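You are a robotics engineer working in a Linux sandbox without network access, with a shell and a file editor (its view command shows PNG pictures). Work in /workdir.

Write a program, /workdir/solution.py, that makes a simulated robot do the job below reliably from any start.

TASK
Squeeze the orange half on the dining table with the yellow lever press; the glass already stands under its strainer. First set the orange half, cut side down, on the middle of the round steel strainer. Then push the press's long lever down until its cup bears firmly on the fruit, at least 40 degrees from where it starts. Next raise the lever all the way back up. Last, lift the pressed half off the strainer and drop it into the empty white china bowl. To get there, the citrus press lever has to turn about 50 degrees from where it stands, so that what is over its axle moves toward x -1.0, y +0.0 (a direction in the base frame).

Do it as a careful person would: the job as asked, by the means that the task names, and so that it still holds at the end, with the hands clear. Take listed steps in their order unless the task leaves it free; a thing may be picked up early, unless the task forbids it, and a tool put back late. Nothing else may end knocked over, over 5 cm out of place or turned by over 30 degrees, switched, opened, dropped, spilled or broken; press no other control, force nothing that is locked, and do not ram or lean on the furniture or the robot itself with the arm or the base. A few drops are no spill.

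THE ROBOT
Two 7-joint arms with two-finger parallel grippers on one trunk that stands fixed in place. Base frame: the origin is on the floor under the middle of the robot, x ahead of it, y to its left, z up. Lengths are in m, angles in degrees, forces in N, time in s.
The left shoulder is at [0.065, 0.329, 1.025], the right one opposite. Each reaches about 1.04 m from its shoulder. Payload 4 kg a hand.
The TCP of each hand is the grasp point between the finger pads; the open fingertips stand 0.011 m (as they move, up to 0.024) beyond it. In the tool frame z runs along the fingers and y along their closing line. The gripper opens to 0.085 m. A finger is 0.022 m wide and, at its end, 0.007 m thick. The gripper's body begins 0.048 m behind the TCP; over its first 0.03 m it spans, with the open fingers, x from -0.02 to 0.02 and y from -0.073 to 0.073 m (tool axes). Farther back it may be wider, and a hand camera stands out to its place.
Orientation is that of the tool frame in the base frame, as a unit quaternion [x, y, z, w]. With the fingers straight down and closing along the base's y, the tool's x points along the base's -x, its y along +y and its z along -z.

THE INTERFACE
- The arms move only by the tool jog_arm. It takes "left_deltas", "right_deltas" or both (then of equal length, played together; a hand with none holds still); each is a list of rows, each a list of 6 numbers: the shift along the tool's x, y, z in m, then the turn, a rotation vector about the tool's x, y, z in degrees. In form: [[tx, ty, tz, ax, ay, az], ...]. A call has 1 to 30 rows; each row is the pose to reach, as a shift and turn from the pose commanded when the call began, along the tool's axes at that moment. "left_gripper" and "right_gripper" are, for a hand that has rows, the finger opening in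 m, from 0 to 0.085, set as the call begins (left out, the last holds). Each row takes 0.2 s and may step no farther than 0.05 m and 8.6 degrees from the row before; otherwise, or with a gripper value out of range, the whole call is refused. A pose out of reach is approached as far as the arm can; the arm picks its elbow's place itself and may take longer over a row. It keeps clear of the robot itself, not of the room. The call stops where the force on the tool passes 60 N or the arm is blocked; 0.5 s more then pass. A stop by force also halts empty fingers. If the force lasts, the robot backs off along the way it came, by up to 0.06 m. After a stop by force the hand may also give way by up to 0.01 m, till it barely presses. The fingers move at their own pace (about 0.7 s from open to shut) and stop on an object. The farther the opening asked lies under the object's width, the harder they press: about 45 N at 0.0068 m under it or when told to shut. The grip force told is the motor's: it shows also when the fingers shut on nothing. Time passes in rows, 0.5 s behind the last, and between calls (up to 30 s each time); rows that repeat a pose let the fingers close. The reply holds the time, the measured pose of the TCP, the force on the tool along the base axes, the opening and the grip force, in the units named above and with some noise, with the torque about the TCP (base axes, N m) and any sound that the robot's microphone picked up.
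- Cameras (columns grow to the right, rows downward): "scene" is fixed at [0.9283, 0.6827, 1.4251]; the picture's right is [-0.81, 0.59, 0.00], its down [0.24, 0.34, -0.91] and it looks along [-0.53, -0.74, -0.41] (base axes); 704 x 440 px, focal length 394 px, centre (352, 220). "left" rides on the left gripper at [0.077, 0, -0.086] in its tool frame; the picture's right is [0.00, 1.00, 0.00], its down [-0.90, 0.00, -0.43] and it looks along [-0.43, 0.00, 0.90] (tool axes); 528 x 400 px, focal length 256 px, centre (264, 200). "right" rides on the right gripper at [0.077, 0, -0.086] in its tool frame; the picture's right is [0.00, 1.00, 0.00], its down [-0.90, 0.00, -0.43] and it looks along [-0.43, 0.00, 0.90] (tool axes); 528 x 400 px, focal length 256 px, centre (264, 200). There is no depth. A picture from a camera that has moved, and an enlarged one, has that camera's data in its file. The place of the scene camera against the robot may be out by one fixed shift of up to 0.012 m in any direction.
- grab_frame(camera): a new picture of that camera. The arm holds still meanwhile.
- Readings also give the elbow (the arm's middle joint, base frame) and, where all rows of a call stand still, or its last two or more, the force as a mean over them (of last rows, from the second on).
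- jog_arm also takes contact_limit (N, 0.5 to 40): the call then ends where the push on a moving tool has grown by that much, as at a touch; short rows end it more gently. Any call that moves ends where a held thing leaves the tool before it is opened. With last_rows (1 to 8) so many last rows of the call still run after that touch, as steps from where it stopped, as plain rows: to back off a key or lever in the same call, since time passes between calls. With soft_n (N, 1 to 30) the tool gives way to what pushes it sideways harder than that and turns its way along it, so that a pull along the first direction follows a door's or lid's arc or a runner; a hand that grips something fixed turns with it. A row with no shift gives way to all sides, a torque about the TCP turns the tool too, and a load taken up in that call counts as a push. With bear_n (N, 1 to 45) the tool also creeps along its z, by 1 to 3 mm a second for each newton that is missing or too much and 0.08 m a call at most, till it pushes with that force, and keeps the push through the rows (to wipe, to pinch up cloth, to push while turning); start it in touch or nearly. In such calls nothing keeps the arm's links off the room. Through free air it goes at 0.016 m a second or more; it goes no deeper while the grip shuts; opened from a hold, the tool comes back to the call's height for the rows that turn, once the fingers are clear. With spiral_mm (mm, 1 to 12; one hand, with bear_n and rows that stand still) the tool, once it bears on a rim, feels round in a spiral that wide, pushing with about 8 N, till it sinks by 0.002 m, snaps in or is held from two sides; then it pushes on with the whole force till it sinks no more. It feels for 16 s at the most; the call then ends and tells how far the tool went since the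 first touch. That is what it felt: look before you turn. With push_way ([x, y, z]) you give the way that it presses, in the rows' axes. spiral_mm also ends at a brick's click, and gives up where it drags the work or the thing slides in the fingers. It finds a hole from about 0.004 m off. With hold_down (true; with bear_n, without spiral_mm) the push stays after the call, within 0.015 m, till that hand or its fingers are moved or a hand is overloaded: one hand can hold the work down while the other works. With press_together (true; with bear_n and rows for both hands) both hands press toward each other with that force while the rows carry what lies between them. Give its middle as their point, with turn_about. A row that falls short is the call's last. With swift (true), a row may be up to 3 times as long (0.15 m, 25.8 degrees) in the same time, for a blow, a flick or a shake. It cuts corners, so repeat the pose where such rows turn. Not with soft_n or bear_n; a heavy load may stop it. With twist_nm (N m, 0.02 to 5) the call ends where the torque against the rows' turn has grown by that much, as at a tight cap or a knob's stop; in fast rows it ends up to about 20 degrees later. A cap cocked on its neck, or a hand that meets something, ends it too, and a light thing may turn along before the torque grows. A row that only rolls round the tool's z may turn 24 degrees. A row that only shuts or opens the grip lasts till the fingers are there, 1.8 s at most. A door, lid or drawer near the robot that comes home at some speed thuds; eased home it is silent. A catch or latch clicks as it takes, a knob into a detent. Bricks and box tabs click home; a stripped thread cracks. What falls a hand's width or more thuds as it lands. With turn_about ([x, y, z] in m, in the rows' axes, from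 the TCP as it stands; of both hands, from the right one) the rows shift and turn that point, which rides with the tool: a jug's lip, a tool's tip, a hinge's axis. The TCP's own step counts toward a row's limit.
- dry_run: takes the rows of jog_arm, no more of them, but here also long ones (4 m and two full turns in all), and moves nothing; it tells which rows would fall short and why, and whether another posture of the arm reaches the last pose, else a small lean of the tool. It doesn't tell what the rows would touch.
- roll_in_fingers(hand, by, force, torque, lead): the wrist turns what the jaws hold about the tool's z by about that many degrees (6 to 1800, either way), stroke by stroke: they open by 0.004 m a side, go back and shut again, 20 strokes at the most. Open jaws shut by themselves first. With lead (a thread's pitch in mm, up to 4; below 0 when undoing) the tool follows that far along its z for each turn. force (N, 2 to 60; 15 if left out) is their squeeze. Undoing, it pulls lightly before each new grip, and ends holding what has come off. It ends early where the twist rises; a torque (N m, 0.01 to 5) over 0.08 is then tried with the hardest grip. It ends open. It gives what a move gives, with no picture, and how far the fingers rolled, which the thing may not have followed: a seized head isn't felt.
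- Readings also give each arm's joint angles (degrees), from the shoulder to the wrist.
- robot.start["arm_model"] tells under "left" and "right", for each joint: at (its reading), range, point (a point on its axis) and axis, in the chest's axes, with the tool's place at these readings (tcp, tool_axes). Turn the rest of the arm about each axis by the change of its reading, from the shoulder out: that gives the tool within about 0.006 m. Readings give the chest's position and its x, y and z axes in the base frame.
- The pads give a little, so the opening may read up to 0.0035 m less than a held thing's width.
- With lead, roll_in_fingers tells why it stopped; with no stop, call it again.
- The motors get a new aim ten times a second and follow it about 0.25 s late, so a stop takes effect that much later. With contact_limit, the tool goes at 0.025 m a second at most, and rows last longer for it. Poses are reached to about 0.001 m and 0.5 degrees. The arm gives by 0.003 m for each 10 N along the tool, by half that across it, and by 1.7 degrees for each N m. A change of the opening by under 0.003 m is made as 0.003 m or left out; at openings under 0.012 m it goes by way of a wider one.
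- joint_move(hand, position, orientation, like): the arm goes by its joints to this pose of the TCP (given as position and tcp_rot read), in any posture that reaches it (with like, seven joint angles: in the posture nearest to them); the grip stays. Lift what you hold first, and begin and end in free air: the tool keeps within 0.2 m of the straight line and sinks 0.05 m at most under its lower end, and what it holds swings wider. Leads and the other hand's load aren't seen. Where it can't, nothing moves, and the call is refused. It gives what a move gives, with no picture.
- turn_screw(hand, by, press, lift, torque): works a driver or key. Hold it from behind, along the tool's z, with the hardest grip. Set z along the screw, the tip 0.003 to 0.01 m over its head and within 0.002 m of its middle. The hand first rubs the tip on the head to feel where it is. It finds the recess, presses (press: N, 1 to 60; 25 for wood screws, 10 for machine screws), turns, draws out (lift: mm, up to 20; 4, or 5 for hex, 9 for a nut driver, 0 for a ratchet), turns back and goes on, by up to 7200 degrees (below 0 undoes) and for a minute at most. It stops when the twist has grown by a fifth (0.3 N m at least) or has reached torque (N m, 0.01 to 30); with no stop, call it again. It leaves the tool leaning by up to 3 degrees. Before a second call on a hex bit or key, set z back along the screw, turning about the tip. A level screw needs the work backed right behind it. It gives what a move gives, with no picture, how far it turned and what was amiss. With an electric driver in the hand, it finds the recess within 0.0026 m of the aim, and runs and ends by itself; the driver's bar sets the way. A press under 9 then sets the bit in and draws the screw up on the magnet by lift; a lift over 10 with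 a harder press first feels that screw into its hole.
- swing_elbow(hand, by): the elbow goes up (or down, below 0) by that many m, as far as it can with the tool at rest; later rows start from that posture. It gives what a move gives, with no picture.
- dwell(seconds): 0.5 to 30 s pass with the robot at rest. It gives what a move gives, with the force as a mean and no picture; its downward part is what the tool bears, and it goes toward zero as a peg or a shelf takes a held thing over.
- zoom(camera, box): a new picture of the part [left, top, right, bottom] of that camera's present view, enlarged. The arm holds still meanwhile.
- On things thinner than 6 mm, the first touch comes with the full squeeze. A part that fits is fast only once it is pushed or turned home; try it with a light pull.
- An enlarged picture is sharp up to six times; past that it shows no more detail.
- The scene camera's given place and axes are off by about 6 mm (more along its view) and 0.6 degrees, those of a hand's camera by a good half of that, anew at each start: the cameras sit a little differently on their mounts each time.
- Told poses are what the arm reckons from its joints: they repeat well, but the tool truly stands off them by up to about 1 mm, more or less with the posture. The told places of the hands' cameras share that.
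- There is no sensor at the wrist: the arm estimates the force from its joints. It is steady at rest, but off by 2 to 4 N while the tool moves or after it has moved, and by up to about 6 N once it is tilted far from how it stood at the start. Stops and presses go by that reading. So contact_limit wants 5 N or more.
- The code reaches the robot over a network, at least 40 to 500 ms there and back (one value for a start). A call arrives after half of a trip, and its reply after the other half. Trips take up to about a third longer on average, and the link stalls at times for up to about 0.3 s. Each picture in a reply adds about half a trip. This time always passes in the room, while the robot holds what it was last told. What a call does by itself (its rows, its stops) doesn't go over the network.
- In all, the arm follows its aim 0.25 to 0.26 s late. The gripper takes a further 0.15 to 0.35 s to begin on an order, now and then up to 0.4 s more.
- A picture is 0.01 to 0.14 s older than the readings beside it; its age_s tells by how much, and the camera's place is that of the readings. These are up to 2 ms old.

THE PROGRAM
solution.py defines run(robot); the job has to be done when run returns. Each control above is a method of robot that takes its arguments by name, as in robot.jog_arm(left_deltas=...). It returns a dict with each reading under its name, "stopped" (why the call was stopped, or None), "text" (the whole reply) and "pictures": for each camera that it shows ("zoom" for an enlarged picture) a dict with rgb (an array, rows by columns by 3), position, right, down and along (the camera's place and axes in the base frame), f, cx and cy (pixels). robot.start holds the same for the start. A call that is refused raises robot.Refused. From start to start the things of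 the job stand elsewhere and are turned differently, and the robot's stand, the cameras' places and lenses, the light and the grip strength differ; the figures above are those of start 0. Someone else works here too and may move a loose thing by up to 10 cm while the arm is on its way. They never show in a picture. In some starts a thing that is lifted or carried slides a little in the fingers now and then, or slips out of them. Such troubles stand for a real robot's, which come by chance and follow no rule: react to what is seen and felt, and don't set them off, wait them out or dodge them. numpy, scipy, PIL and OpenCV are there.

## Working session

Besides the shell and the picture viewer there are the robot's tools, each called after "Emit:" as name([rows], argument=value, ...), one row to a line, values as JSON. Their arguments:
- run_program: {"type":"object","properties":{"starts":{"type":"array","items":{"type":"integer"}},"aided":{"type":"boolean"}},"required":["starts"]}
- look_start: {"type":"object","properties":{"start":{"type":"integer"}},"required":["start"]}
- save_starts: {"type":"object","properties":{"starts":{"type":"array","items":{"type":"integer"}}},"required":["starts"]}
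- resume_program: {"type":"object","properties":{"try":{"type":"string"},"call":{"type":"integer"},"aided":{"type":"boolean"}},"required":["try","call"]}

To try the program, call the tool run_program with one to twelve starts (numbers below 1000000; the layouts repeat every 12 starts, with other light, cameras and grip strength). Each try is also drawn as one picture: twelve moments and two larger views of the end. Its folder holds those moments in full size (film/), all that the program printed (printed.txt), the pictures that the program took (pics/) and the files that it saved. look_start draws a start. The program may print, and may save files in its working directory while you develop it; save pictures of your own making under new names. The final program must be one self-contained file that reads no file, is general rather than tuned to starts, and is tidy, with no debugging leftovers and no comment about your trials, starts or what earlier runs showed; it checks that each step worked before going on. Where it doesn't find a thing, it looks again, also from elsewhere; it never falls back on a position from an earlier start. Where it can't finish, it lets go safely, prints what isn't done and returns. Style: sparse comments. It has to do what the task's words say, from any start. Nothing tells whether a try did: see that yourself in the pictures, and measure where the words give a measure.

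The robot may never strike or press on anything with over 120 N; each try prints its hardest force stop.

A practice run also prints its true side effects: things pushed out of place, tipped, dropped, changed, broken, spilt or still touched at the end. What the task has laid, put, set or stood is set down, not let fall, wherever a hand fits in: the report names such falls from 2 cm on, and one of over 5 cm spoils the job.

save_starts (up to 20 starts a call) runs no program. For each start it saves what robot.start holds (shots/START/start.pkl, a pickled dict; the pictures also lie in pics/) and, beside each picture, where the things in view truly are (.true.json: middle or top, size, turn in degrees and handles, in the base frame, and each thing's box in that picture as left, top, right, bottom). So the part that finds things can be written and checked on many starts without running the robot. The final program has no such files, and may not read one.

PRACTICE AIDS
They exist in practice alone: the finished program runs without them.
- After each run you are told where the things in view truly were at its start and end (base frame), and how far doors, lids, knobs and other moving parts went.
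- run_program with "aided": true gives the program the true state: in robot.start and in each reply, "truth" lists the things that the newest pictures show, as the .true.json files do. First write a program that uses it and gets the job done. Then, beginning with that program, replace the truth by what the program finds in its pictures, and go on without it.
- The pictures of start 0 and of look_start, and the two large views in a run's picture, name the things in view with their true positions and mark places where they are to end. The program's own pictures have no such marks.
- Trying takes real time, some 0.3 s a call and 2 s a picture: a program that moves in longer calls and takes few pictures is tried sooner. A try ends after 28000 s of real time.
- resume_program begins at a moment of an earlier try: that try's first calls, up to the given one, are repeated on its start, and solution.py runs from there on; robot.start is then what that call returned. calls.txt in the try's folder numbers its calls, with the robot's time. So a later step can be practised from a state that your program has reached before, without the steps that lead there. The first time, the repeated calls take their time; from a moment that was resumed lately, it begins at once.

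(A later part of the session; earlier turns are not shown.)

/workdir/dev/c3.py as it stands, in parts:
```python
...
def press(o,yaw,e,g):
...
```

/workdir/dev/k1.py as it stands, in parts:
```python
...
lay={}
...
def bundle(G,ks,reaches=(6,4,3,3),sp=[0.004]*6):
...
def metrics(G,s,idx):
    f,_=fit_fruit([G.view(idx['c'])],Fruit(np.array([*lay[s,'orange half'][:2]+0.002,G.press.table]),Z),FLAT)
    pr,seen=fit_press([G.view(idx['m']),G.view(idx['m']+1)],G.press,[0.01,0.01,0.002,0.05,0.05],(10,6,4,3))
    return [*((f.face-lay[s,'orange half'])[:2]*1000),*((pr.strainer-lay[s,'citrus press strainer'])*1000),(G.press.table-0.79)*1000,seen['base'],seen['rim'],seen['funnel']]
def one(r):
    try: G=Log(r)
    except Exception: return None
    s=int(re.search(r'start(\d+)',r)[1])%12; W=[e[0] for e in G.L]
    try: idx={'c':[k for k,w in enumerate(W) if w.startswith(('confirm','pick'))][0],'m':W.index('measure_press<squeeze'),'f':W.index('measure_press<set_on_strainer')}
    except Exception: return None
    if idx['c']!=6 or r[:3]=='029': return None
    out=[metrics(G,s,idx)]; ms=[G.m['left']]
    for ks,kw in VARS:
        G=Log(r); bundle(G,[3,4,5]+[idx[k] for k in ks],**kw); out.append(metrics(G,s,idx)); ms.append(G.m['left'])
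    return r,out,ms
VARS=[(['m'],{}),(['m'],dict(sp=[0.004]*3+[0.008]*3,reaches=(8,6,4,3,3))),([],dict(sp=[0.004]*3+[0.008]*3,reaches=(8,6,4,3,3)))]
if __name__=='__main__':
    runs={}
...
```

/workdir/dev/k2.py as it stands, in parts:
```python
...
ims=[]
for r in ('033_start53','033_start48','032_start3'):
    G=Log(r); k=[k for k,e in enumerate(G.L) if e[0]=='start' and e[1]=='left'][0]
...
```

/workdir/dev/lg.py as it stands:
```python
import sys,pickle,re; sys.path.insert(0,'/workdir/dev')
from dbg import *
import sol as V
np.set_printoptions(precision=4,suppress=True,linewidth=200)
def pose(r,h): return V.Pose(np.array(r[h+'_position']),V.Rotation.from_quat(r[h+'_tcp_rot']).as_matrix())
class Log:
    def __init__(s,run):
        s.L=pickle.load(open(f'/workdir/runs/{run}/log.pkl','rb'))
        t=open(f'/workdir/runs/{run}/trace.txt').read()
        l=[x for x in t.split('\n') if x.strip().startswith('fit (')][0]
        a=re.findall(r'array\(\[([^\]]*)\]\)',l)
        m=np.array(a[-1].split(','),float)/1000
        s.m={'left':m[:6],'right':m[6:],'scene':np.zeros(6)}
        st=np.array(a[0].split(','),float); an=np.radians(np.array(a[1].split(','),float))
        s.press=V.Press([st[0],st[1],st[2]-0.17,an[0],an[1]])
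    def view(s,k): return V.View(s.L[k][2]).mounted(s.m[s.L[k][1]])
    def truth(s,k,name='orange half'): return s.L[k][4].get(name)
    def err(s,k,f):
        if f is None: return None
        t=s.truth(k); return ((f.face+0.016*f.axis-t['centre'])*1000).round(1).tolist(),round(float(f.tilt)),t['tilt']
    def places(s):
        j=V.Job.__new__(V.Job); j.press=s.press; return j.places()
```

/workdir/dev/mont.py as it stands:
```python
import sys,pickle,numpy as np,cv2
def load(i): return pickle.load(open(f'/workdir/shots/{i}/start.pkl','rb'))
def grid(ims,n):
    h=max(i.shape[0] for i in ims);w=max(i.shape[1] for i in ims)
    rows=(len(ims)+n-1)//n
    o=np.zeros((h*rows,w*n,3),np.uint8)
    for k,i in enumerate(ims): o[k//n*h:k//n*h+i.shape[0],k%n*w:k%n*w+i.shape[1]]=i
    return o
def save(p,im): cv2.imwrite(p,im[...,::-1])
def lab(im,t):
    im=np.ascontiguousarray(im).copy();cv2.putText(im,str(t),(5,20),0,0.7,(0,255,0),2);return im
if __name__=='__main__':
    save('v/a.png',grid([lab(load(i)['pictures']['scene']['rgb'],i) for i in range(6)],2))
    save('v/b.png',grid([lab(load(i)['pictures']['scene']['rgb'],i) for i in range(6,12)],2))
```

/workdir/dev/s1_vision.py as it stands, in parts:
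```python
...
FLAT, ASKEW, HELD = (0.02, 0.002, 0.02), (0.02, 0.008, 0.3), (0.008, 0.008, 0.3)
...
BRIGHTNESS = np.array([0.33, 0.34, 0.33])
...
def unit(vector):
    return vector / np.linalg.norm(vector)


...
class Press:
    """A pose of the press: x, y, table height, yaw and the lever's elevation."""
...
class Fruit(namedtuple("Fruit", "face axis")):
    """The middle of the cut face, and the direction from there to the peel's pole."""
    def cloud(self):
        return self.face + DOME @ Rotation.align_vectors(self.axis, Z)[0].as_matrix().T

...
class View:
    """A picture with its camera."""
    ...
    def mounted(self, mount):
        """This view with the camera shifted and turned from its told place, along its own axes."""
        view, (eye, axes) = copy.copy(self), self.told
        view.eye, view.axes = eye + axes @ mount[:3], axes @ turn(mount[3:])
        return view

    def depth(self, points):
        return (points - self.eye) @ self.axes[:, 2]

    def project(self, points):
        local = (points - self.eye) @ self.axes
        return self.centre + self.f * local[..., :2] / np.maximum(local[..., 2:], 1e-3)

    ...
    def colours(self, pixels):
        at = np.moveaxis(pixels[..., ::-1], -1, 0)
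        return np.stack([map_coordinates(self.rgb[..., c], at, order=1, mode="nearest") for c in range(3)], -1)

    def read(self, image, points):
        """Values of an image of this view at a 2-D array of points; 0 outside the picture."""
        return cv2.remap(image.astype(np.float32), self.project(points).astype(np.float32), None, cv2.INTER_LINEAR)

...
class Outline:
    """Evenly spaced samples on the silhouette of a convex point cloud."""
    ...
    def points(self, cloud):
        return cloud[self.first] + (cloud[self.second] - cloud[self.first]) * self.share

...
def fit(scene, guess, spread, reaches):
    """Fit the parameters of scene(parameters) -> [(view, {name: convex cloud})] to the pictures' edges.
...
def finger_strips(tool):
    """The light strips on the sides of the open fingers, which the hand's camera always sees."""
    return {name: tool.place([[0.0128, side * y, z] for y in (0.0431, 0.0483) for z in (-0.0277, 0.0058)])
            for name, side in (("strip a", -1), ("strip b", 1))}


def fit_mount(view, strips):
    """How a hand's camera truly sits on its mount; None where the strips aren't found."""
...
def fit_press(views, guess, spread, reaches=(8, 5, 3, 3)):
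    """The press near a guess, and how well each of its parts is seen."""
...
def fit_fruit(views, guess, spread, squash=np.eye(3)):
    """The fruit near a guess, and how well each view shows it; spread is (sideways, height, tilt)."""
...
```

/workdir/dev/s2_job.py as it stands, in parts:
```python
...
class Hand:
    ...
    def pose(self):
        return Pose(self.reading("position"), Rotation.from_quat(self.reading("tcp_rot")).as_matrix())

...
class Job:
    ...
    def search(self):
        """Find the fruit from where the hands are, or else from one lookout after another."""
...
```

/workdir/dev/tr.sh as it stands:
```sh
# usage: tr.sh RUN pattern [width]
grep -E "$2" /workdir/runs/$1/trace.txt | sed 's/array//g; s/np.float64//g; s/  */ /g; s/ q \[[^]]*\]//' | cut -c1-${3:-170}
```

View /workdir/v/a.png

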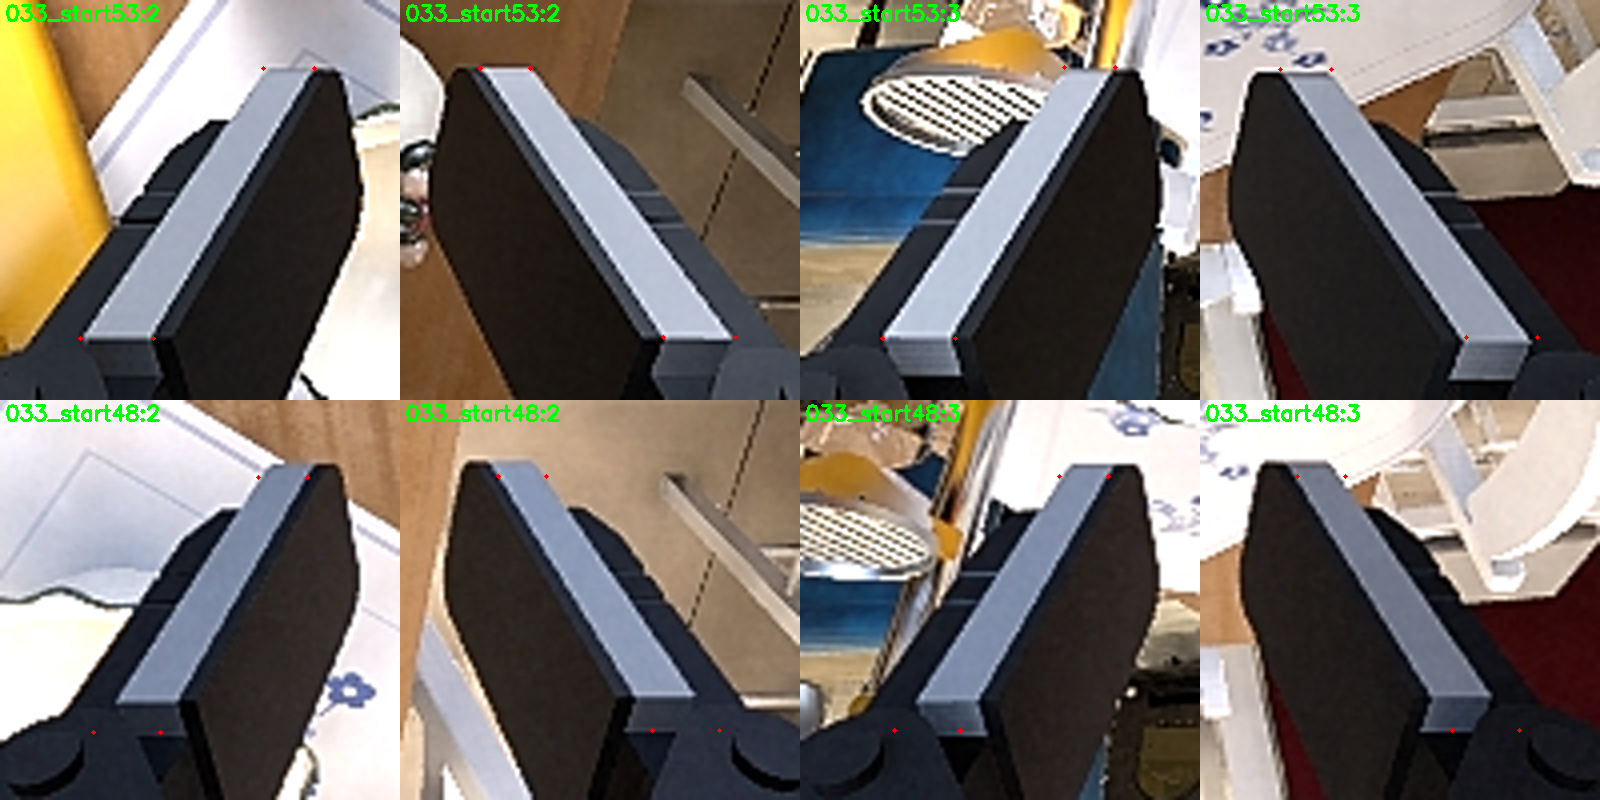

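```bash
cd /workdir/dev && cat > k3.py <<'E'
from k1 import *
from mont import grid as mg, lab, save
np.set_printoptions(precision=2)
G=Log('033_start53'); P=Press([0.68,-0.07,0.79,0,np.radians(59.5)]); ims=[]
F=Fruit(np.array([0.505,0.124,0.79]),Z)
for k in (3,6,17,19):
    v=G.view(k); im=cv2.resize(v.rgb.astype(np.uint8),None,fx=1.5,fy=1.5,interpolation=cv2.INTER_CUBIC)
    for n,c in {**P.parts(),'f':F.cloud()}.items():
        if v.depth(c).min()>0.02: cv2.polylines(im,[((Outline(v,c).polygon+0.5)*1.5*8).astype(np.int32)],True,(255,0,0),1,cv2.LINE_AA,3)
    ims.append(lab(im,str(k)))
save('/workdir/v/a.png',mg(ims,2))
S=finger_strips(pose(G.L[2][3],'left'))
for ks in ([3],[17],[19],[3,17,19],[2,3,6,17,19]):
  for sf in (1e-5,0.03):
    def scene(p):
        out=[]
        for k,parts in [(2,S)]+[(k,{**P.parts(),**({'fruit':F.cloud()} if k<7 else {})}) for k in ks]:
            v=G.view(k).mounted(p[:6]); v.f=v.f*(1+p[6]); out.append((v,parts))
        return out
    p,seen=fit(scene,[*G.m['left'],0],[0.004]*3+[0.02]*3+[sf],(10,8,6,4,3,3)); print(ks,p*1000,{k:round(float(x),2) for k,x in seen.items()})
E
python k3.py
```

```text
[3] [-3.28  1.9   6.47 -1.55  5.29 -0.2  -0.  ] {'strip a': 0.73, 'strip b': 0.82, 'base': 0.73, 'funnel': 0.44, 'hub': 0.0, 'rim': 0.47, 'rod': 0.0, 'handle': 0.0, 'cup': 0.15, 'fruit': 0.91}
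[3] [-3.48  1.96  6.73 -0.98  6.4  -1.37 -2.64] {'strip a': 0.77, 'strip b': 0.92, 'base': 0.76, 'funnel': 0.38, 'hub': 0.0, 'rim': 0.47, 'rod': 0.0, 'handle': 0.0, 'cup': 0.18, 'fruit': 0.81}
[17] [ -4.15   0.25   6.93 -22.4   11.15  -5.38   0.  ] {'strip a': 0.67, 'strip b': 0.82, 'base': 0.64, 'funnel': 0.49, 'hub': 0.17, 'rim': 0.44, 'rod': 0.0, 'handle': 0.0, 'cup': 0.4}
[17] [ -4.51   0.11   6.27 -23.58  13.43  -8.04   9.43] {'strip a': 0.6, 'strip b': 0.88, 'base': 0.57, 'funnel': 0.51, 'hub': 0.42, 'rim': 0.38, 'rod': 0.0, 'handle': 0.0, 'cup': 0.53}
[19] [-3.5   1.81  6.46 -2.92  5.2  -3.95 -0.  ] {'strip a': 0.72, 'strip b': 0.94, 'base': 0.71, 'funnel': 0.42, 'hub': 0.33, 'rim': 0.42, 'rod': 0.59, 'handle': 0.0, 'cup': 0.18}
[19] [-3.6   1.79  6.96 -3.85  7.01 -2.55 -6.52] {'strip a': 0.74, 'strip b': 0.86, 'base': 0.81, 'funnel': 0.42, 'hub': 0.5, 'rim': 0.35, 'rod': 0.68, 'handle': 0.0, 'cup': 0.3}
[3, 17, 19] [-3.42  3.55  3.28 -0.67  7.03  1.    0.  ] {'strip a': 0.6, 'strip b': 0.7, 'base': 0.71, 'funnel': 0.29, 'hub': 0.43, 'rim': 0.33, 'rod': 0.14, 'handle': 0.0, 'cup': 0.35, 'fruit': 0.97}
[3, 17, 19] [-3.37  1.91  6.62 -4.37  6.97  1.76 -6.66] {'strip a': 0.77, 'strip b': 0.71, 'base': 0.76, 'funnel': 0.25, 'hub': 0.5, 'rim': 0.3, 'rod': 0.16, 'handle': 0.0, 'cup': 0.25, 'fruit': 0.94}
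[2, 3, 6, 17, 19] [-3.41  4.    2.57  0.54  6.66  1.1   0.  ] {'strip a': 0.59, 'strip b': 0.62, 'base': 0.55, 'funnel': 0.19, 'hub': 0.32, 'rim': 0.27, 'rod': 0.16, 'handle': 0.0, 'cup': 0.36, 'fruit': 0.32}
[2, 3, 6, 17, 19] [-3.09  4.16  1.54  0.24  4.52  2.78  6.21] {'strip a': 0.53, 'strip b': 0.61, 'base': 0.56, 'funnel': 0.23, 'hub': 0.3, 'rim': 0.31, 'rod': 0.12, 'handle': 0.0, 'cup': 0.36, 'fruit': 0.39}
```

View /workdir/v/a.png

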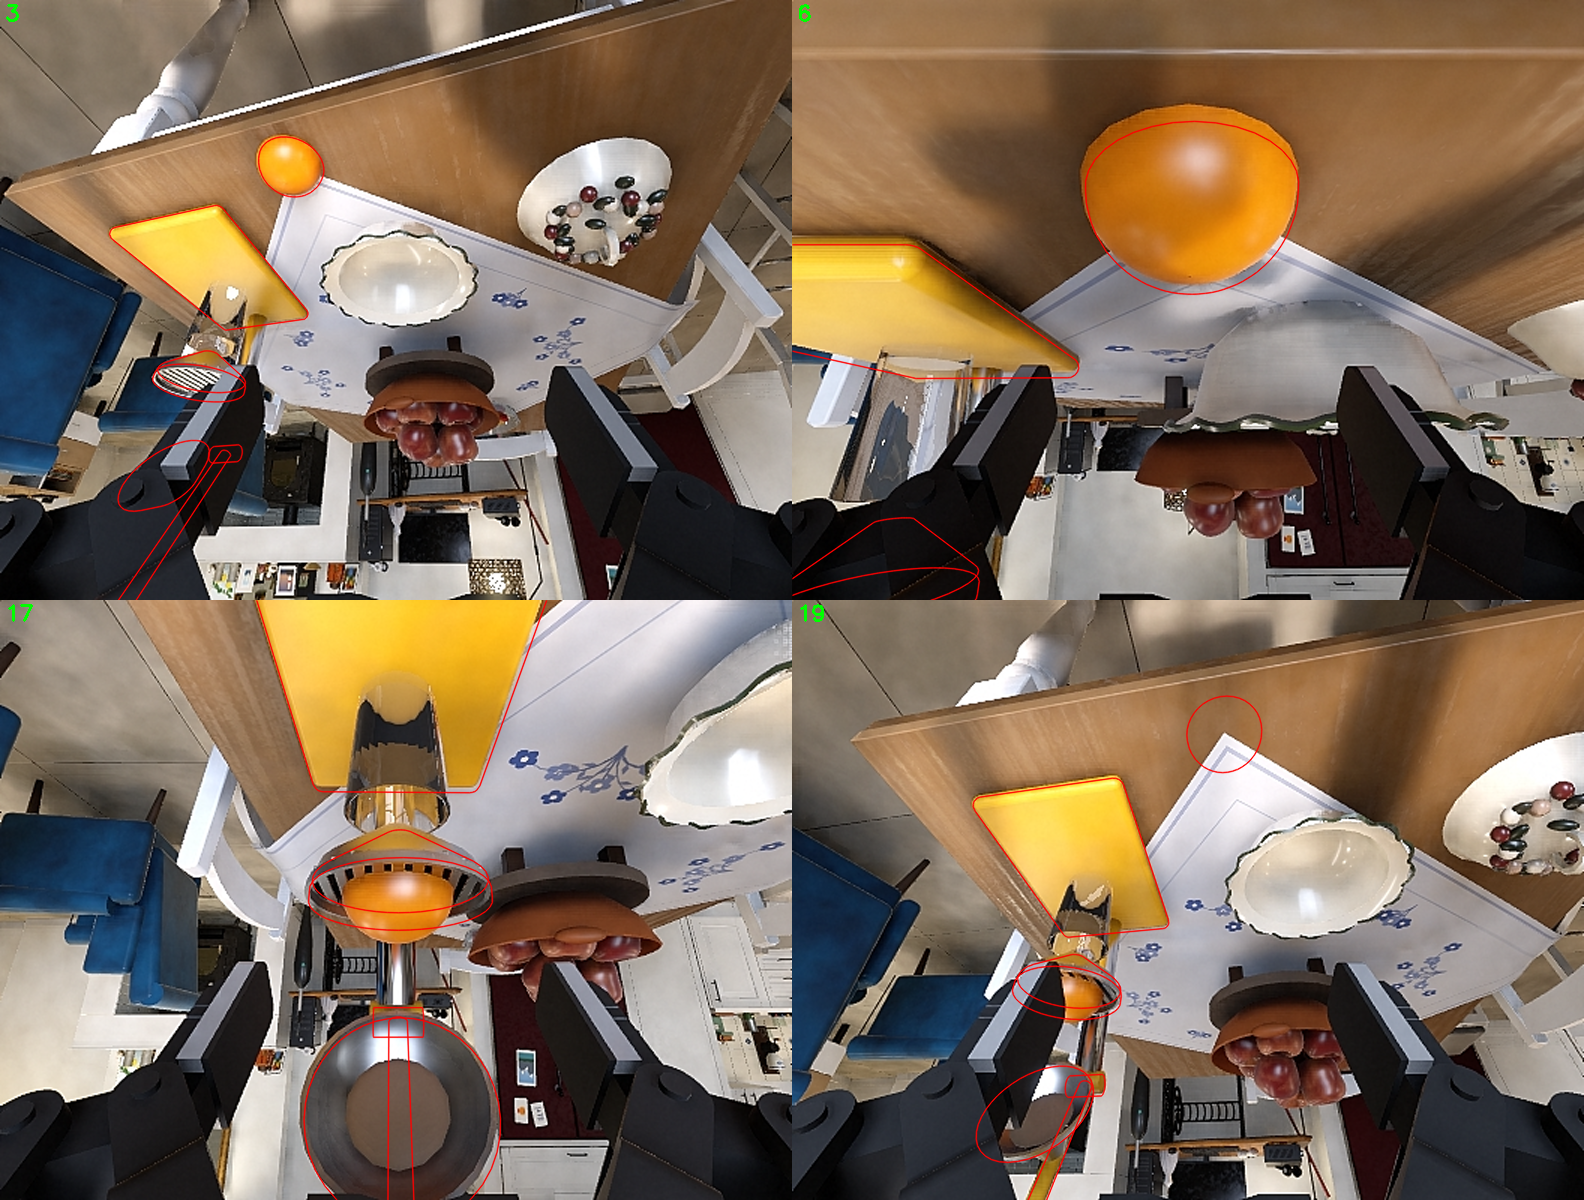

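```bash
cd /workdir/dev && cat > k4.py <<'E'
from k1 import *
np.set_printoptions(precision=2)
for r in ('033_start53','033_start49','032_start3','030_start11'):
  G=Log(r); s=int(r.split('start')[1])%12
  P=Press([*lay[s,'citrus press strainer'][:2],0.79,0,np.radians(59.5)]); F=Fruit(np.array([*lay[s,'orange half'][:2],0.79]),Z)
  W=[e[0] for e in G.L]; m=W.index('measure_press<squeeze'); print(r,G.m['left']*1000)
  for k in (2,3,6,7,m):
    e=G.L[k]; T=pose(e[3],'left'); v=View(e[2]); print('  ',k,'told cam in tool',(v.eye-T.position)@T.axes*1000,Rotation.from_matrix(T.axes.T@v.axes).as_euler('xyz',degrees=True),e[2].get('age_s'),e[2]['cx'],e[2]['cy'])
  def scene(p): return [(G.view(k).mounted(p),{**P.parts(),**({'fruit':F.cloud()} if k<7 else {})}) for k in (3,6,m)]
  best=max((fit(scene,G.m['left']+[0,dy,0,dy/0.4,0,0],[0.006]*3+[0.02]*3,(10,8,6,4,3,3)) for dy in (-0.005,0,0.005)),key=lambda o:sum(o[1].values()))
  print('   world only',best[0]*1000,{k:round(float(x),2) for k,x in best[1].items()})
E
python k4.py; sh tr.sh 033_start53 "^(2[4-9]|3[0-4]) " 150
```

```text
033_start53 [-3.4  2.2  6.4  2.   4.3 -3.7]
   2 told cam in tool [ 78.36  -0.01 -85.61] [-25.54   0.05  89.88] 0.124 264.0 200.0
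   3 told cam in tool [ 78.17  -0.3  -85.72] [-25.52   0.21  89.96] 0.122 264.0 200.0
   6 told cam in tool [ 78.02   0.3  -86.02] [-25.43   0.16  89.93] 0.113 264.0 200.0
   7 told cam in tool [ 78.29   0.31 -85.87] [-25.46   0.11  89.99] 0.104 264.0 200.0
   17 told cam in tool [ 78.28  -0.18 -85.03] [-25.5    0.17  89.98] 0.099 264.0 200.0
   world only [-2.66  5.55  8.46  3.29  4.19  1.15] {'base': 0.52, 'funnel': 0.23, 'hub': 0.23, 'rim': 0.33, 'rod': 0.0, 'handle': 0.0, 'cup': 0.32, 'fruit': 0.83}
033_start49 [-4.   0.9 -5.  -0.1  4.1 -1.9]
   2 told cam in tool [ 78.23  -0.23 -85.66] [-25.48  -0.1   90.  ] 0.039 264.0 200.0
   3 told cam in tool [ 78.26   0.1  -85.62] [-25.49  -0.12  90.04] 0.04 264.0 200.0
   6 told cam in tool [ 78.22  -0.3  -85.67] [-25.45   0.01  89.94] 0.048 264.0 200.0
   7 told cam in tool [ 78.08  -0.02 -85.66] [-25.43  -0.07  90.07] 0.022 264.0 200.0
   13 told cam in tool [ 78.05  -0.19 -85.18] [-25.51   0.03  90.  ] 0.039 264.0 200.0
   world only [-4.64  1.29 -5.23  1.31  5.6  -1.74] {'base': 0.53, 'funnel': 0.29, 'hub': 0.14, 'rim': 0.42, 'rod': 0.12, 'handle': 0.0, 'cup': 0.5, 'fruit': 0.77}
032_start3 [ -1.5  -0.3  -3.8  -2.2  -1.  -10.8]
   2 told cam in tool [ 78.34  -0.07 -85.79] [-25.49  -0.07  89.95] 0.03 264.0 200.0
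   3 told cam in tool [ 78.2   -0.15 -85.6 ] [-25.56   0.05  89.92] 0.048 264.0 200.0
   6 told cam in tool [ 78.75  -0.27 -85.97] [-25.44   0.03  89.98] 0.045 264.0 200.0
   7 told cam in tool [  39.93 -599.72 -287.03] [ 23.31  41.78 174.39] 0.02 264.0 200.0
   22 told cam in tool [ 78.18  -0.32 -85.31] [-25.43   0.13  89.93] 0.025 264.0 200.0
   world only [-3.26 -3.27 -2.85 -8.59 -0.53 -8.4 ] {'base': 0.69, 'funnel': 0.27, 'hub': 0.09, 'rim': 0.39, 'rod': 0.0, 'handle': 0.0, 'cup': 0.48, 'fruit': 0.86}
030_start11 [ 1.7  0.8 -6.2 -1.5  6.6 -0.9]
   2 told cam in tool [ 78.23  -0.36 -85.76] [-25.38   0.01  89.93] 0.027 264.0 200.0
   3 told cam in tool [ 78.28  -0.25 -85.77] [-25.44   0.09  90.01] 0.021 264.0 200.0
   6 told cam in tool [ 78.41   0.02 -85.52] [-25.39   0.07  89.97] 0.039 264.0 200.0
   7 told cam in tool [ 78.42  -0.08 -85.6 ] [-25.4   -0.01  90.01] 0.034 264.0 200.0
   13 told cam in tool [ 77.55   0.03 -85.53] [-25.36  -0.03  89.99] 0.015 264.0 200.0
   world only [ 2.38  1.12 -6.   -5.64  3.66 -1.72] {'base': 0.57, 'funnel': 0.46, 'hub': 0.18, 'rim': 0.55, 'rod': 0.0, 'handle': 0.0, 'cup': 0.5, 'fruit': 0.84}
24 65.9 l set_on_strainer<wrapped 9 [0.6458, -0.0699, 1.0252] F [-2.1, 0.4, -0.9] w 0.0624 15.4 
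25 pic 13 left set_on_strainer<wrapped
26 pic 14 right set_on_strainer<wrapped
27 68.7 l set_on_strainer<wrapped 5 [0.68, -0.0687, 0.9952] F [-2.7, -1.2, -0.3] w 0.0615 10.6 
28 70.3 l lower<set_on_strainer 4 [0.68, -0.0689, 0.9928] F [-2.3, -1.7, 0.9] w 0.0615 11.0 stopped in row 4 (left hand): the force on the tool change
29 71.8 l lower<set_on_strainer 3 [0.6801, -0.0687, 0.993] F [-2.3, -1.5, 2.6] w 0.0615 10.7 stopped in row 3 (left hand): the force on the tool chang
30 73.2 l lower<set_on_strainer 3 [0.6805, -0.0687, 0.9916] F [-2.4, 0.6, 10.2] w 0.0615 11.3 
31 75.7 l set_on_strainer<wrapped 4 [0.6809, -0.0686, 0.9913] F [-1.9, -1.3, 0.3] w 0.0807 0.0 
32 77.9 l set_on_strainer<wrapped 7 [0.6375, -0.0706, 1.0214] F [-0.8, -0.8, -0.2] w 0.0807 0.0 
33 79.1 l set_on_strainer<wrapped 2 [0.638, -0.0694, 1.0304] F [-1.3, -0.7, -0.4] w 0.0807 0.0 
34 80.8 l travel<set_on_strainer 4 [0.56, -0.0718, 1.0383] F [-1.0, 0.2, -0.7] w 0.0807 0.1 
```

```bash
cd /workdir/dev && cat > k5.py <<'E'
from k1 import *
def one(r):
    try: G=Log(r)
    except Exception: return None
    s=int(re.search(r'start(\d+)',r)[1])%12; W=[e[0] for e in G.L]
    if not W[6].startswith('confirm') or 'measure_press<squeeze' not in W: return None
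    bundle(G,[3,4,5],sp=[0.004]*3+[0.008]*3,reaches=(8,6,4,3,3))
    T=np.array([*lay[s,'orange half'][:2],0.79]); f,_=fit_fruit([G.view(6)],Fruit(T+[0.002,0.002,G.press.table-0.79],Z),FLAT)
    m=W.index('measure_press<squeeze'); out=[*(f.face-T)*1000]
    for k in (m,m+1):
        pr,seen=fit_press([G.view(k)],G.press,[0.004,0.004,0.004,0.02,0.02],(10,6,4,3)); out+=[*(pr.strainer-lay[s,'citrus press strainer'])*1000,seen['base']]
    t=open(f'/workdir/runs/{r}/trace.txt').read().split('travel<set_on')[0].split('\n')
    l=[x for x in t if 'pinch<' in x][-1]; l0=t[[i for i,x in enumerate(t) if 'pinch<' in x][0]-1]
    g=lambda l:[float(x) for x in re.findall(r'-?\d+\.\d+',l)]
    return r,out+[g(l)[3]*1000-790,g(l)[6]-g(l0)[6],G.press.table*1000-790]
if __name__=='__main__':
    runs={}
    for p in sorted(glob.glob('/workdir/runs/0[23]*/log.pkl')):
        r=p.split('/')[-2]
        if r[:3]!='029' and r[:3]>='026': runs[r.split('_')[1]]=r
    with Pool(2) as p: R=[x for x in p.map(one,runs.values()) if x]
    np.set_printoptions(precision=1); R.sort(key=lambda x:x[1][2])
    print('fruit xyz | press by left xyz,seen | by right | tcp z, dFz, table')
    for r,o in R: print(r[4:].ljust(8),' '.join('%5.1f'%x for x in o))
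    A=np.array([o for r,o in R]); print(A.mean(0),A.std(0))
E
python k5.py
```

```text
fruit xyz | press by left xyz,seen | by right | tcp z, dFz, table
start53   -3.5  -0.8  -1.8  -2.8  -1.4  -3.7   0.8  -0.7   0.8   0.7   0.8  23.7   2.0   0.2
start29   -1.4   0.1  -0.9  -0.6   0.1  -2.0   0.8   0.6  -1.4   0.2   0.8  22.7   0.2  -0.3
start44   -0.1   0.1  -0.8   0.6   0.5  -1.5   0.7   0.6  -0.1   1.0   0.8  23.6   2.3   0.7
start55   -1.3   0.1  -0.7  -0.2  -0.1  -2.2   0.7  -0.2  -0.2  -0.5   0.8  22.0   0.1  -0.6
start34   -0.9   0.0  -0.6   0.3   0.3  -1.7   0.8  -0.0   0.7  -0.6   0.8  21.6   3.5  -0.9
start11   -1.1  -0.1  -0.5  -0.2   0.2  -1.7   0.7  -0.4   3.6  -2.5   0.8  20.9   0.9  -2.5
start8    -0.8  -0.2  -0.5   0.1  -0.2  -0.9   0.8   1.1  -0.7  -0.5   0.7  23.0   2.8  -0.2
start37   -0.5   0.1  -0.4   0.8   0.2  -0.9   0.8   0.5  -0.9  -0.0   0.8  22.4  -0.3  -0.2
start25   -1.1   0.2  -0.3  -1.0  -0.6  -0.3   0.8   0.8  -1.7   2.7   0.7  25.4   0.2   2.6
start43   -0.7  -0.5  -0.3  -1.5  -1.0  -1.1   0.8   0.1   0.2   0.3   0.8  23.2  -0.1   0.1
start41   -0.3  -0.2  -0.3  -0.4  -0.0  -0.7   0.7  -0.2  -0.4   0.0   0.8  22.7  -0.4  -0.1
start54   -0.1  -0.0  -0.3  -0.0  -0.1  -0.4   0.7   1.2  -0.2   0.8   0.8  23.8   1.0   0.8
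start0    -0.1  -0.2  -0.2   0.2  -0.1  -0.8   0.8   1.0  -0.6   0.7   0.7  23.2   0.5   0.6
start35   -0.8  -0.1  -0.1  -0.1  -0.3  -1.0   0.7   0.3   0.5  -0.2   0.8  23.4   0.1  -0.1
start52   -0.7  -0.1  -0.1  -0.3  -0.3  -0.3   0.7   0.7  -0.4   0.3   0.8  23.1   0.2  -0.1
start42    0.1  -0.0  -0.1   0.1   0.2  -0.5   0.8   1.3  -0.4   1.0   0.8  24.0   0.6   0.9
start49   -0.4   0.5  -0.1   1.2   0.1   0.2   0.8   1.3  -0.8  -0.1   0.8  22.2  -0.5  -0.1
start24   -0.3  -0.6  -0.0   0.9  -0.1  -0.4   0.6   0.6  -0.1  -0.4   0.7  22.3   0.0  -0.4
start57   -0.9   0.1  -0.0  -0.4   0.0  -0.7   0.8   0.6  -0.5   0.1   0.8  23.3   2.0  -0.0
start51   -0.1  -0.7   0.1  -0.1  -0.9   0.2   0.8   0.3  -0.4   0.1   0.8  23.6   2.7   0.3
start46   -0.8  -0.1   0.1  -1.0   0.1   0.2   0.8   1.0   0.1   0.5   0.7  22.9   0.0   0.6
start36   -0.2  -0.5   0.1   0.9  -0.5  -0.9   0.7   0.3  -0.5  -0.9   0.8  21.8  -0.7  -0.8
start31    0.1  -0.1   0.1  -0.2  -0.1  -0.5   0.7   0.5  -0.8   0.5   0.7  22.7  -0.3   0.2
start47   -0.4  -0.4   0.1  -0.1   0.1  -1.1   0.8   0.7   0.3  -0.2   0.8  23.0   2.0  -0.3
start40   -0.0   0.5   0.1   1.1   0.9  -0.9   0.7   0.7   0.7  -0.4   0.8  22.5   0.0  -0.2
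start27   -0.5  -0.1   0.1   0.1   0.2  -0.3   0.8   0.2   0.3   0.3   0.8  23.6   4.0   0.1
start10   -0.5  -0.0   0.2  -0.6  -0.3   0.1   0.8   1.0  -1.2   1.1   0.7  23.8   1.7   0.4
start39   -0.6  -0.4   0.2  -0.2  -0.3   0.1   0.6   0.7  -0.6   0.5   0.8  23.0  -0.5   0.3
start38   -0.5  -0.1   0.2  -0.1  -0.4  -0.2   0.8   0.6  -1.0   0.2   0.7  22.2   0.1  -0.1
start32   -0.1  -0.3   0.3  -0.4  -0.7   0.3   0.7   0.8   0.4   1.2   0.8  24.0  -0.1   1.1
start56   -0.6   0.2   0.4  -0.4  -0.1   0.3   0.8  -0.1  -0.0   0.1   0.8  22.4  -0.7  -0.1
start58   -0.3   0.2   0.4   0.2  -0.3   0.5   0.7   0.7  -0.1   0.6   0.8  23.2   0.2   0.5
start48    0.7  -0.3   0.5  -0.0  -0.3   0.5   0.7   0.2   0.1   0.1   0.8  22.8   0.2  -0.1
start33   -0.4   0.6   0.6   0.7   0.2   0.3   0.7   0.7   1.7   0.7   0.8  23.6  -0.7   0.8
start30    0.5   0.3   0.6   0.2   0.5  -0.5   0.8  -0.1  -0.8  -0.6   0.8  21.7  -1.4  -0.9
start9     0.1  -1.2   0.7  -0.0  -1.1   0.8   0.8   0.5  -0.4   0.4   0.8  23.9   2.6   0.6
start2    -0.8  -0.0   0.7  -0.2  -0.3  -0.2   0.8   1.4  -0.8  -0.4   0.7  22.6   0.1  -0.3
start50    0.1  -0.1   0.8  -0.1  -0.1   0.4   0.8   0.7  -0.2   0.1   0.8  22.3  -0.6   0.1
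start45    0.3   0.2   0.9   1.5   0.2   0.7   0.8  -0.5   0.2   0.6   0.8  23.8   2.5   0.1
start26    0.5  -0.1   1.1   0.5   0.5   0.4   0.8   0.9   0.9  -0.4   0.7  23.0  -0.1  -0.1
start28    1.0   0.8   1.6   0.9   0.8   2.2   0.7  -0.1  -0.3   0.5   0.8  23.1   0.6   0.1
start3     0.1   1.6   1.8   2.2   1.0   2.1   0.7   0.2   0.7   0.0   0.8  22.7   3.4  -0.3
start59    1.2  -0.2   2.6   1.8   0.0   4.5   0.4  -0.3  -0.1   1.4   0.8  23.3   0.4   1.0
[-0.4 -0.   0.1  0.1 -0.1 -0.3  0.7  0.5 -0.1  0.2  0.8 23.   0.7  0.1] [0.7 0.4 0.7 0.8 0.5 1.3 0.1 0.5 0.9 0.8 0.  0.8 1.3 0.7]
```

```bash
cd /workdir/dev && cat > k6.py <<'E'
from k1 import *
def coarse(view,strips):
    steps = np.arange(-0.012, 0.0121, 0.001)
    shifts = np.stack(np.meshgrid(steps, steps, steps[::2]), -1).reshape(-1, 1, 3)
    score = 0
    for cloud in strips.values():
        outline = Outline(view, cloud, 8)
        pixels = view.project(outline.points(cloud) - shifts @ view.axes.T)
        drop = (view.colours(pixels - 2 * outline.normals) - view.colours(pixels + 2 * outline.normals)) @ BRIGHTNESS
        score = score + np.clip(drop, -10, 30).sum(1)
    return np.pad(shifts[score.argmax(), 0],(0,3)), np.pad(unit(cloud[1] - cloud[0]) @ view.axes, (0, 3))
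def multi(view,strips,free):
    g,along=coarse(view,strips)
    if free: strips={'x'+k:c for k,c in strips.items()}
    fits=[fit(lambda p: [(view.mounted(p), strips)], g+s*along, [0.004] * 6, (3, 2, 2)) for s in np.arange(-0.006,0.0061,0.001)]
    return max(fits,key=lambda o:sum(o[1].values()))[0]
def one(r):
    try: G=Log(r)
    except Exception: return []
    out=[]
    for h in H:
        ks=[k for k,e in enumerate(G.L) if e[1]==h and e[3][h+'_gripper_width']>0.0845][:4]; M=[]
        if len(ks)<4: continue
        for k in ks:
            v=View(G.L[k][2]); S=finger_strips(pose(G.L[k][3],h)); a=fit_mount(v,S)
            M.append([m[:3]@[0,-0.43,0.9]*1000 for m in (a if a is not None else np.full(6,np.nan),multi(v,S,0),multi(v,S,1))])
        M=np.array(M); out.append((r,h,M-np.nanmedian(M)))
    return out
if __name__=='__main__':
    runs={p.split('/')[-2].split('_')[1]:p.split('/')[-2] for p in sorted(glob.glob('/workdir/runs/*/log.pkl'))}
    with Pool(2) as p: R=sum(p.map(one,runs.values()),[])
    A=np.array([x[2] for x in R]); print(A.shape,'bad',(~(abs(A)<1.5)).sum(0)); np.set_printoptions(precision=1)
    for r,h,M in R:
        if (~(abs(M)<1.5)).any(): print(r,h,*M.T)
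E
time python k6.py
```

```text
(97, 4, 3) bad [[ 1  0  0]
 [16  3  0]
 [12  6  1]
 [ 0  2  0]]
029_start4 left [ 0.1  3.  -0.1  0. ] [ 0.  -0.1 -0.2  0. ] [ 0.1 -0.1 -0.2 -0. ]
030_start2 left [-0.   3.  -0.2  0. ] [ 0.   0.1 -0.2 -0. ] [-0.   0.1 -0.2  0. ]
032_start3 left [-0.  -0.2  3.   0.1] [-0.   0.   3.  -0.5] [ 0.  -0.2  0.2 -0.3]
029_start5 right [-0.   0.1  0.1 -0.1] [-0.   3.5  0.1 -0.1] [-0.   0.   0.1 -0.1]
020_start7 right [-0.6  3.2  0.1 -0.1] [-0.6  1.1  0.1 -0.1] [-0.6  1.   0.1 -0.1]
026_start25 left [-0.   0.   2.7 -0.3] [ 0.4 -0.3  0.5 -0.9] [ 0.4 -0.2 -0.4  0. ]
026_start27 left [-0.1  0.3  0.4 -0.3] [-0.1  1.6  0.3 -0. ] [ 0.  -0.1  0.4 -0.1]
026_start28 right [-0.2  2.3  0.1  0. ] [-0.1  0.1  0.  -0.2] [-0.3 -0.3 -0.   0. ]
026_start29 left [ 0.   0.1  1.7 -0.2] [ 0.   0.1 -0.  -0.3] [-0.   0.  -0.1 -0.2]
027_start30 left [ 0.  -0.2  3.4  0. ] [-0.  -0.2  0.1  3.4] [-0.  -0.3  0.  -0. ]
026_start31 left [0.1 2.7 1.6 0.1] [ 0.1 -0.2 -0.3 -0.1] [ 0.  -0.2 -0.4 -0. ]
026_start32 left [-0.2 -0.2  2.6  0.2] [-0.2 -0.2  0.1  0.2] [-0.2 -0.1  0.4  0.2]
026_start34 left [ 0.   0.   2.3 -0.4] [ 0.1  0.1 -0.2 -0.4] [-0.   0.  -0.2 -0.4]
026_start35 left [-0.   3.4  0.3 -0.3] [-0.1  3.5  0.3 -0.4] [-0.1  0.1  0.  -0.3]
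028_start37 left [ 0.   2.3 -0.  -0.9] [ 0.   0.4  0.  -0.9] [-0.   0.3 -0.1 -0.9]
028_start42 left [ 0.3  3.2  0.  -0.3] [ 0.2 -0.1  0.  -0.3] [ 0.2 -0.1 -0.  -0.3]
028_start46 left [-0.   2.8  1.8 -0.2] [ 0.1 -0.1  1.8 -0.2] [ 0.  -0.3  2.8 -0.2]
028_start47 left [-0.2  0.1  0.  -0.2] [-0.2  0.1  0.   1.5] [-0.3  0.  -0.  -0.2]
028_start47 right [-0.   3.5  0.2 -0. ] [ 0.   0.2  0.2 -0.1] [-0.  -0.1  0.1 -0.1]
032_start10 left [ 0.   3.2  2.9 -0.6] [ 0.   0.1 -0.1 -0.6] [-0.   0.1 -0.2 -0.6]
033_start48 left [ 3.4  3.2  2.2 -0.1] [ 0.1 -0.   0.  -0.1] [-0.  -0.1  0.  -0.2]
033_start51 right [-0.3  2.7  0.2  0. ] [-0.3 -0.5  0.2  0. ] [-0.3 -0.5  0.1 -0. ]
033_start52 left [-0.1  3.5  0.3 -0.4] [-0.1  0.2  2.  -0.4] [-0.1  0.2  0.1 -0.4]
033_start54 left [-0.  -0.1 -0.   0.2] [ 0.  -0.   1.8  0.2] [ 0.  -0.  -0.   0.2]
033_start55 right [ 0.2  3.2 -0.2 -0.1] [ 0.1  0.1 -0.4 -0.1] [ 0.2  0.1 -0.2 -0.1]
033_start56 left [-0.4  3.3  2.9  0. ] [-0.4  0.1 -0.2 -0. ] [-0.4  0.1 -0.2  0. ]
033_start57 left [-0.5  0.1  2.2 -0.1] [-0.4  0.2  2.2 -0.2] [-0.5  0.1  0.  -0. ]
033_start59 left [ 0.1 -0.   0.1 -0. ] [ 0.1 -0.   1.8 -0. ] [ 0.1 -0.1  0.  -0. ]
real	1m16.776s
user	2m14.736s
sys	0m9.538s
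```

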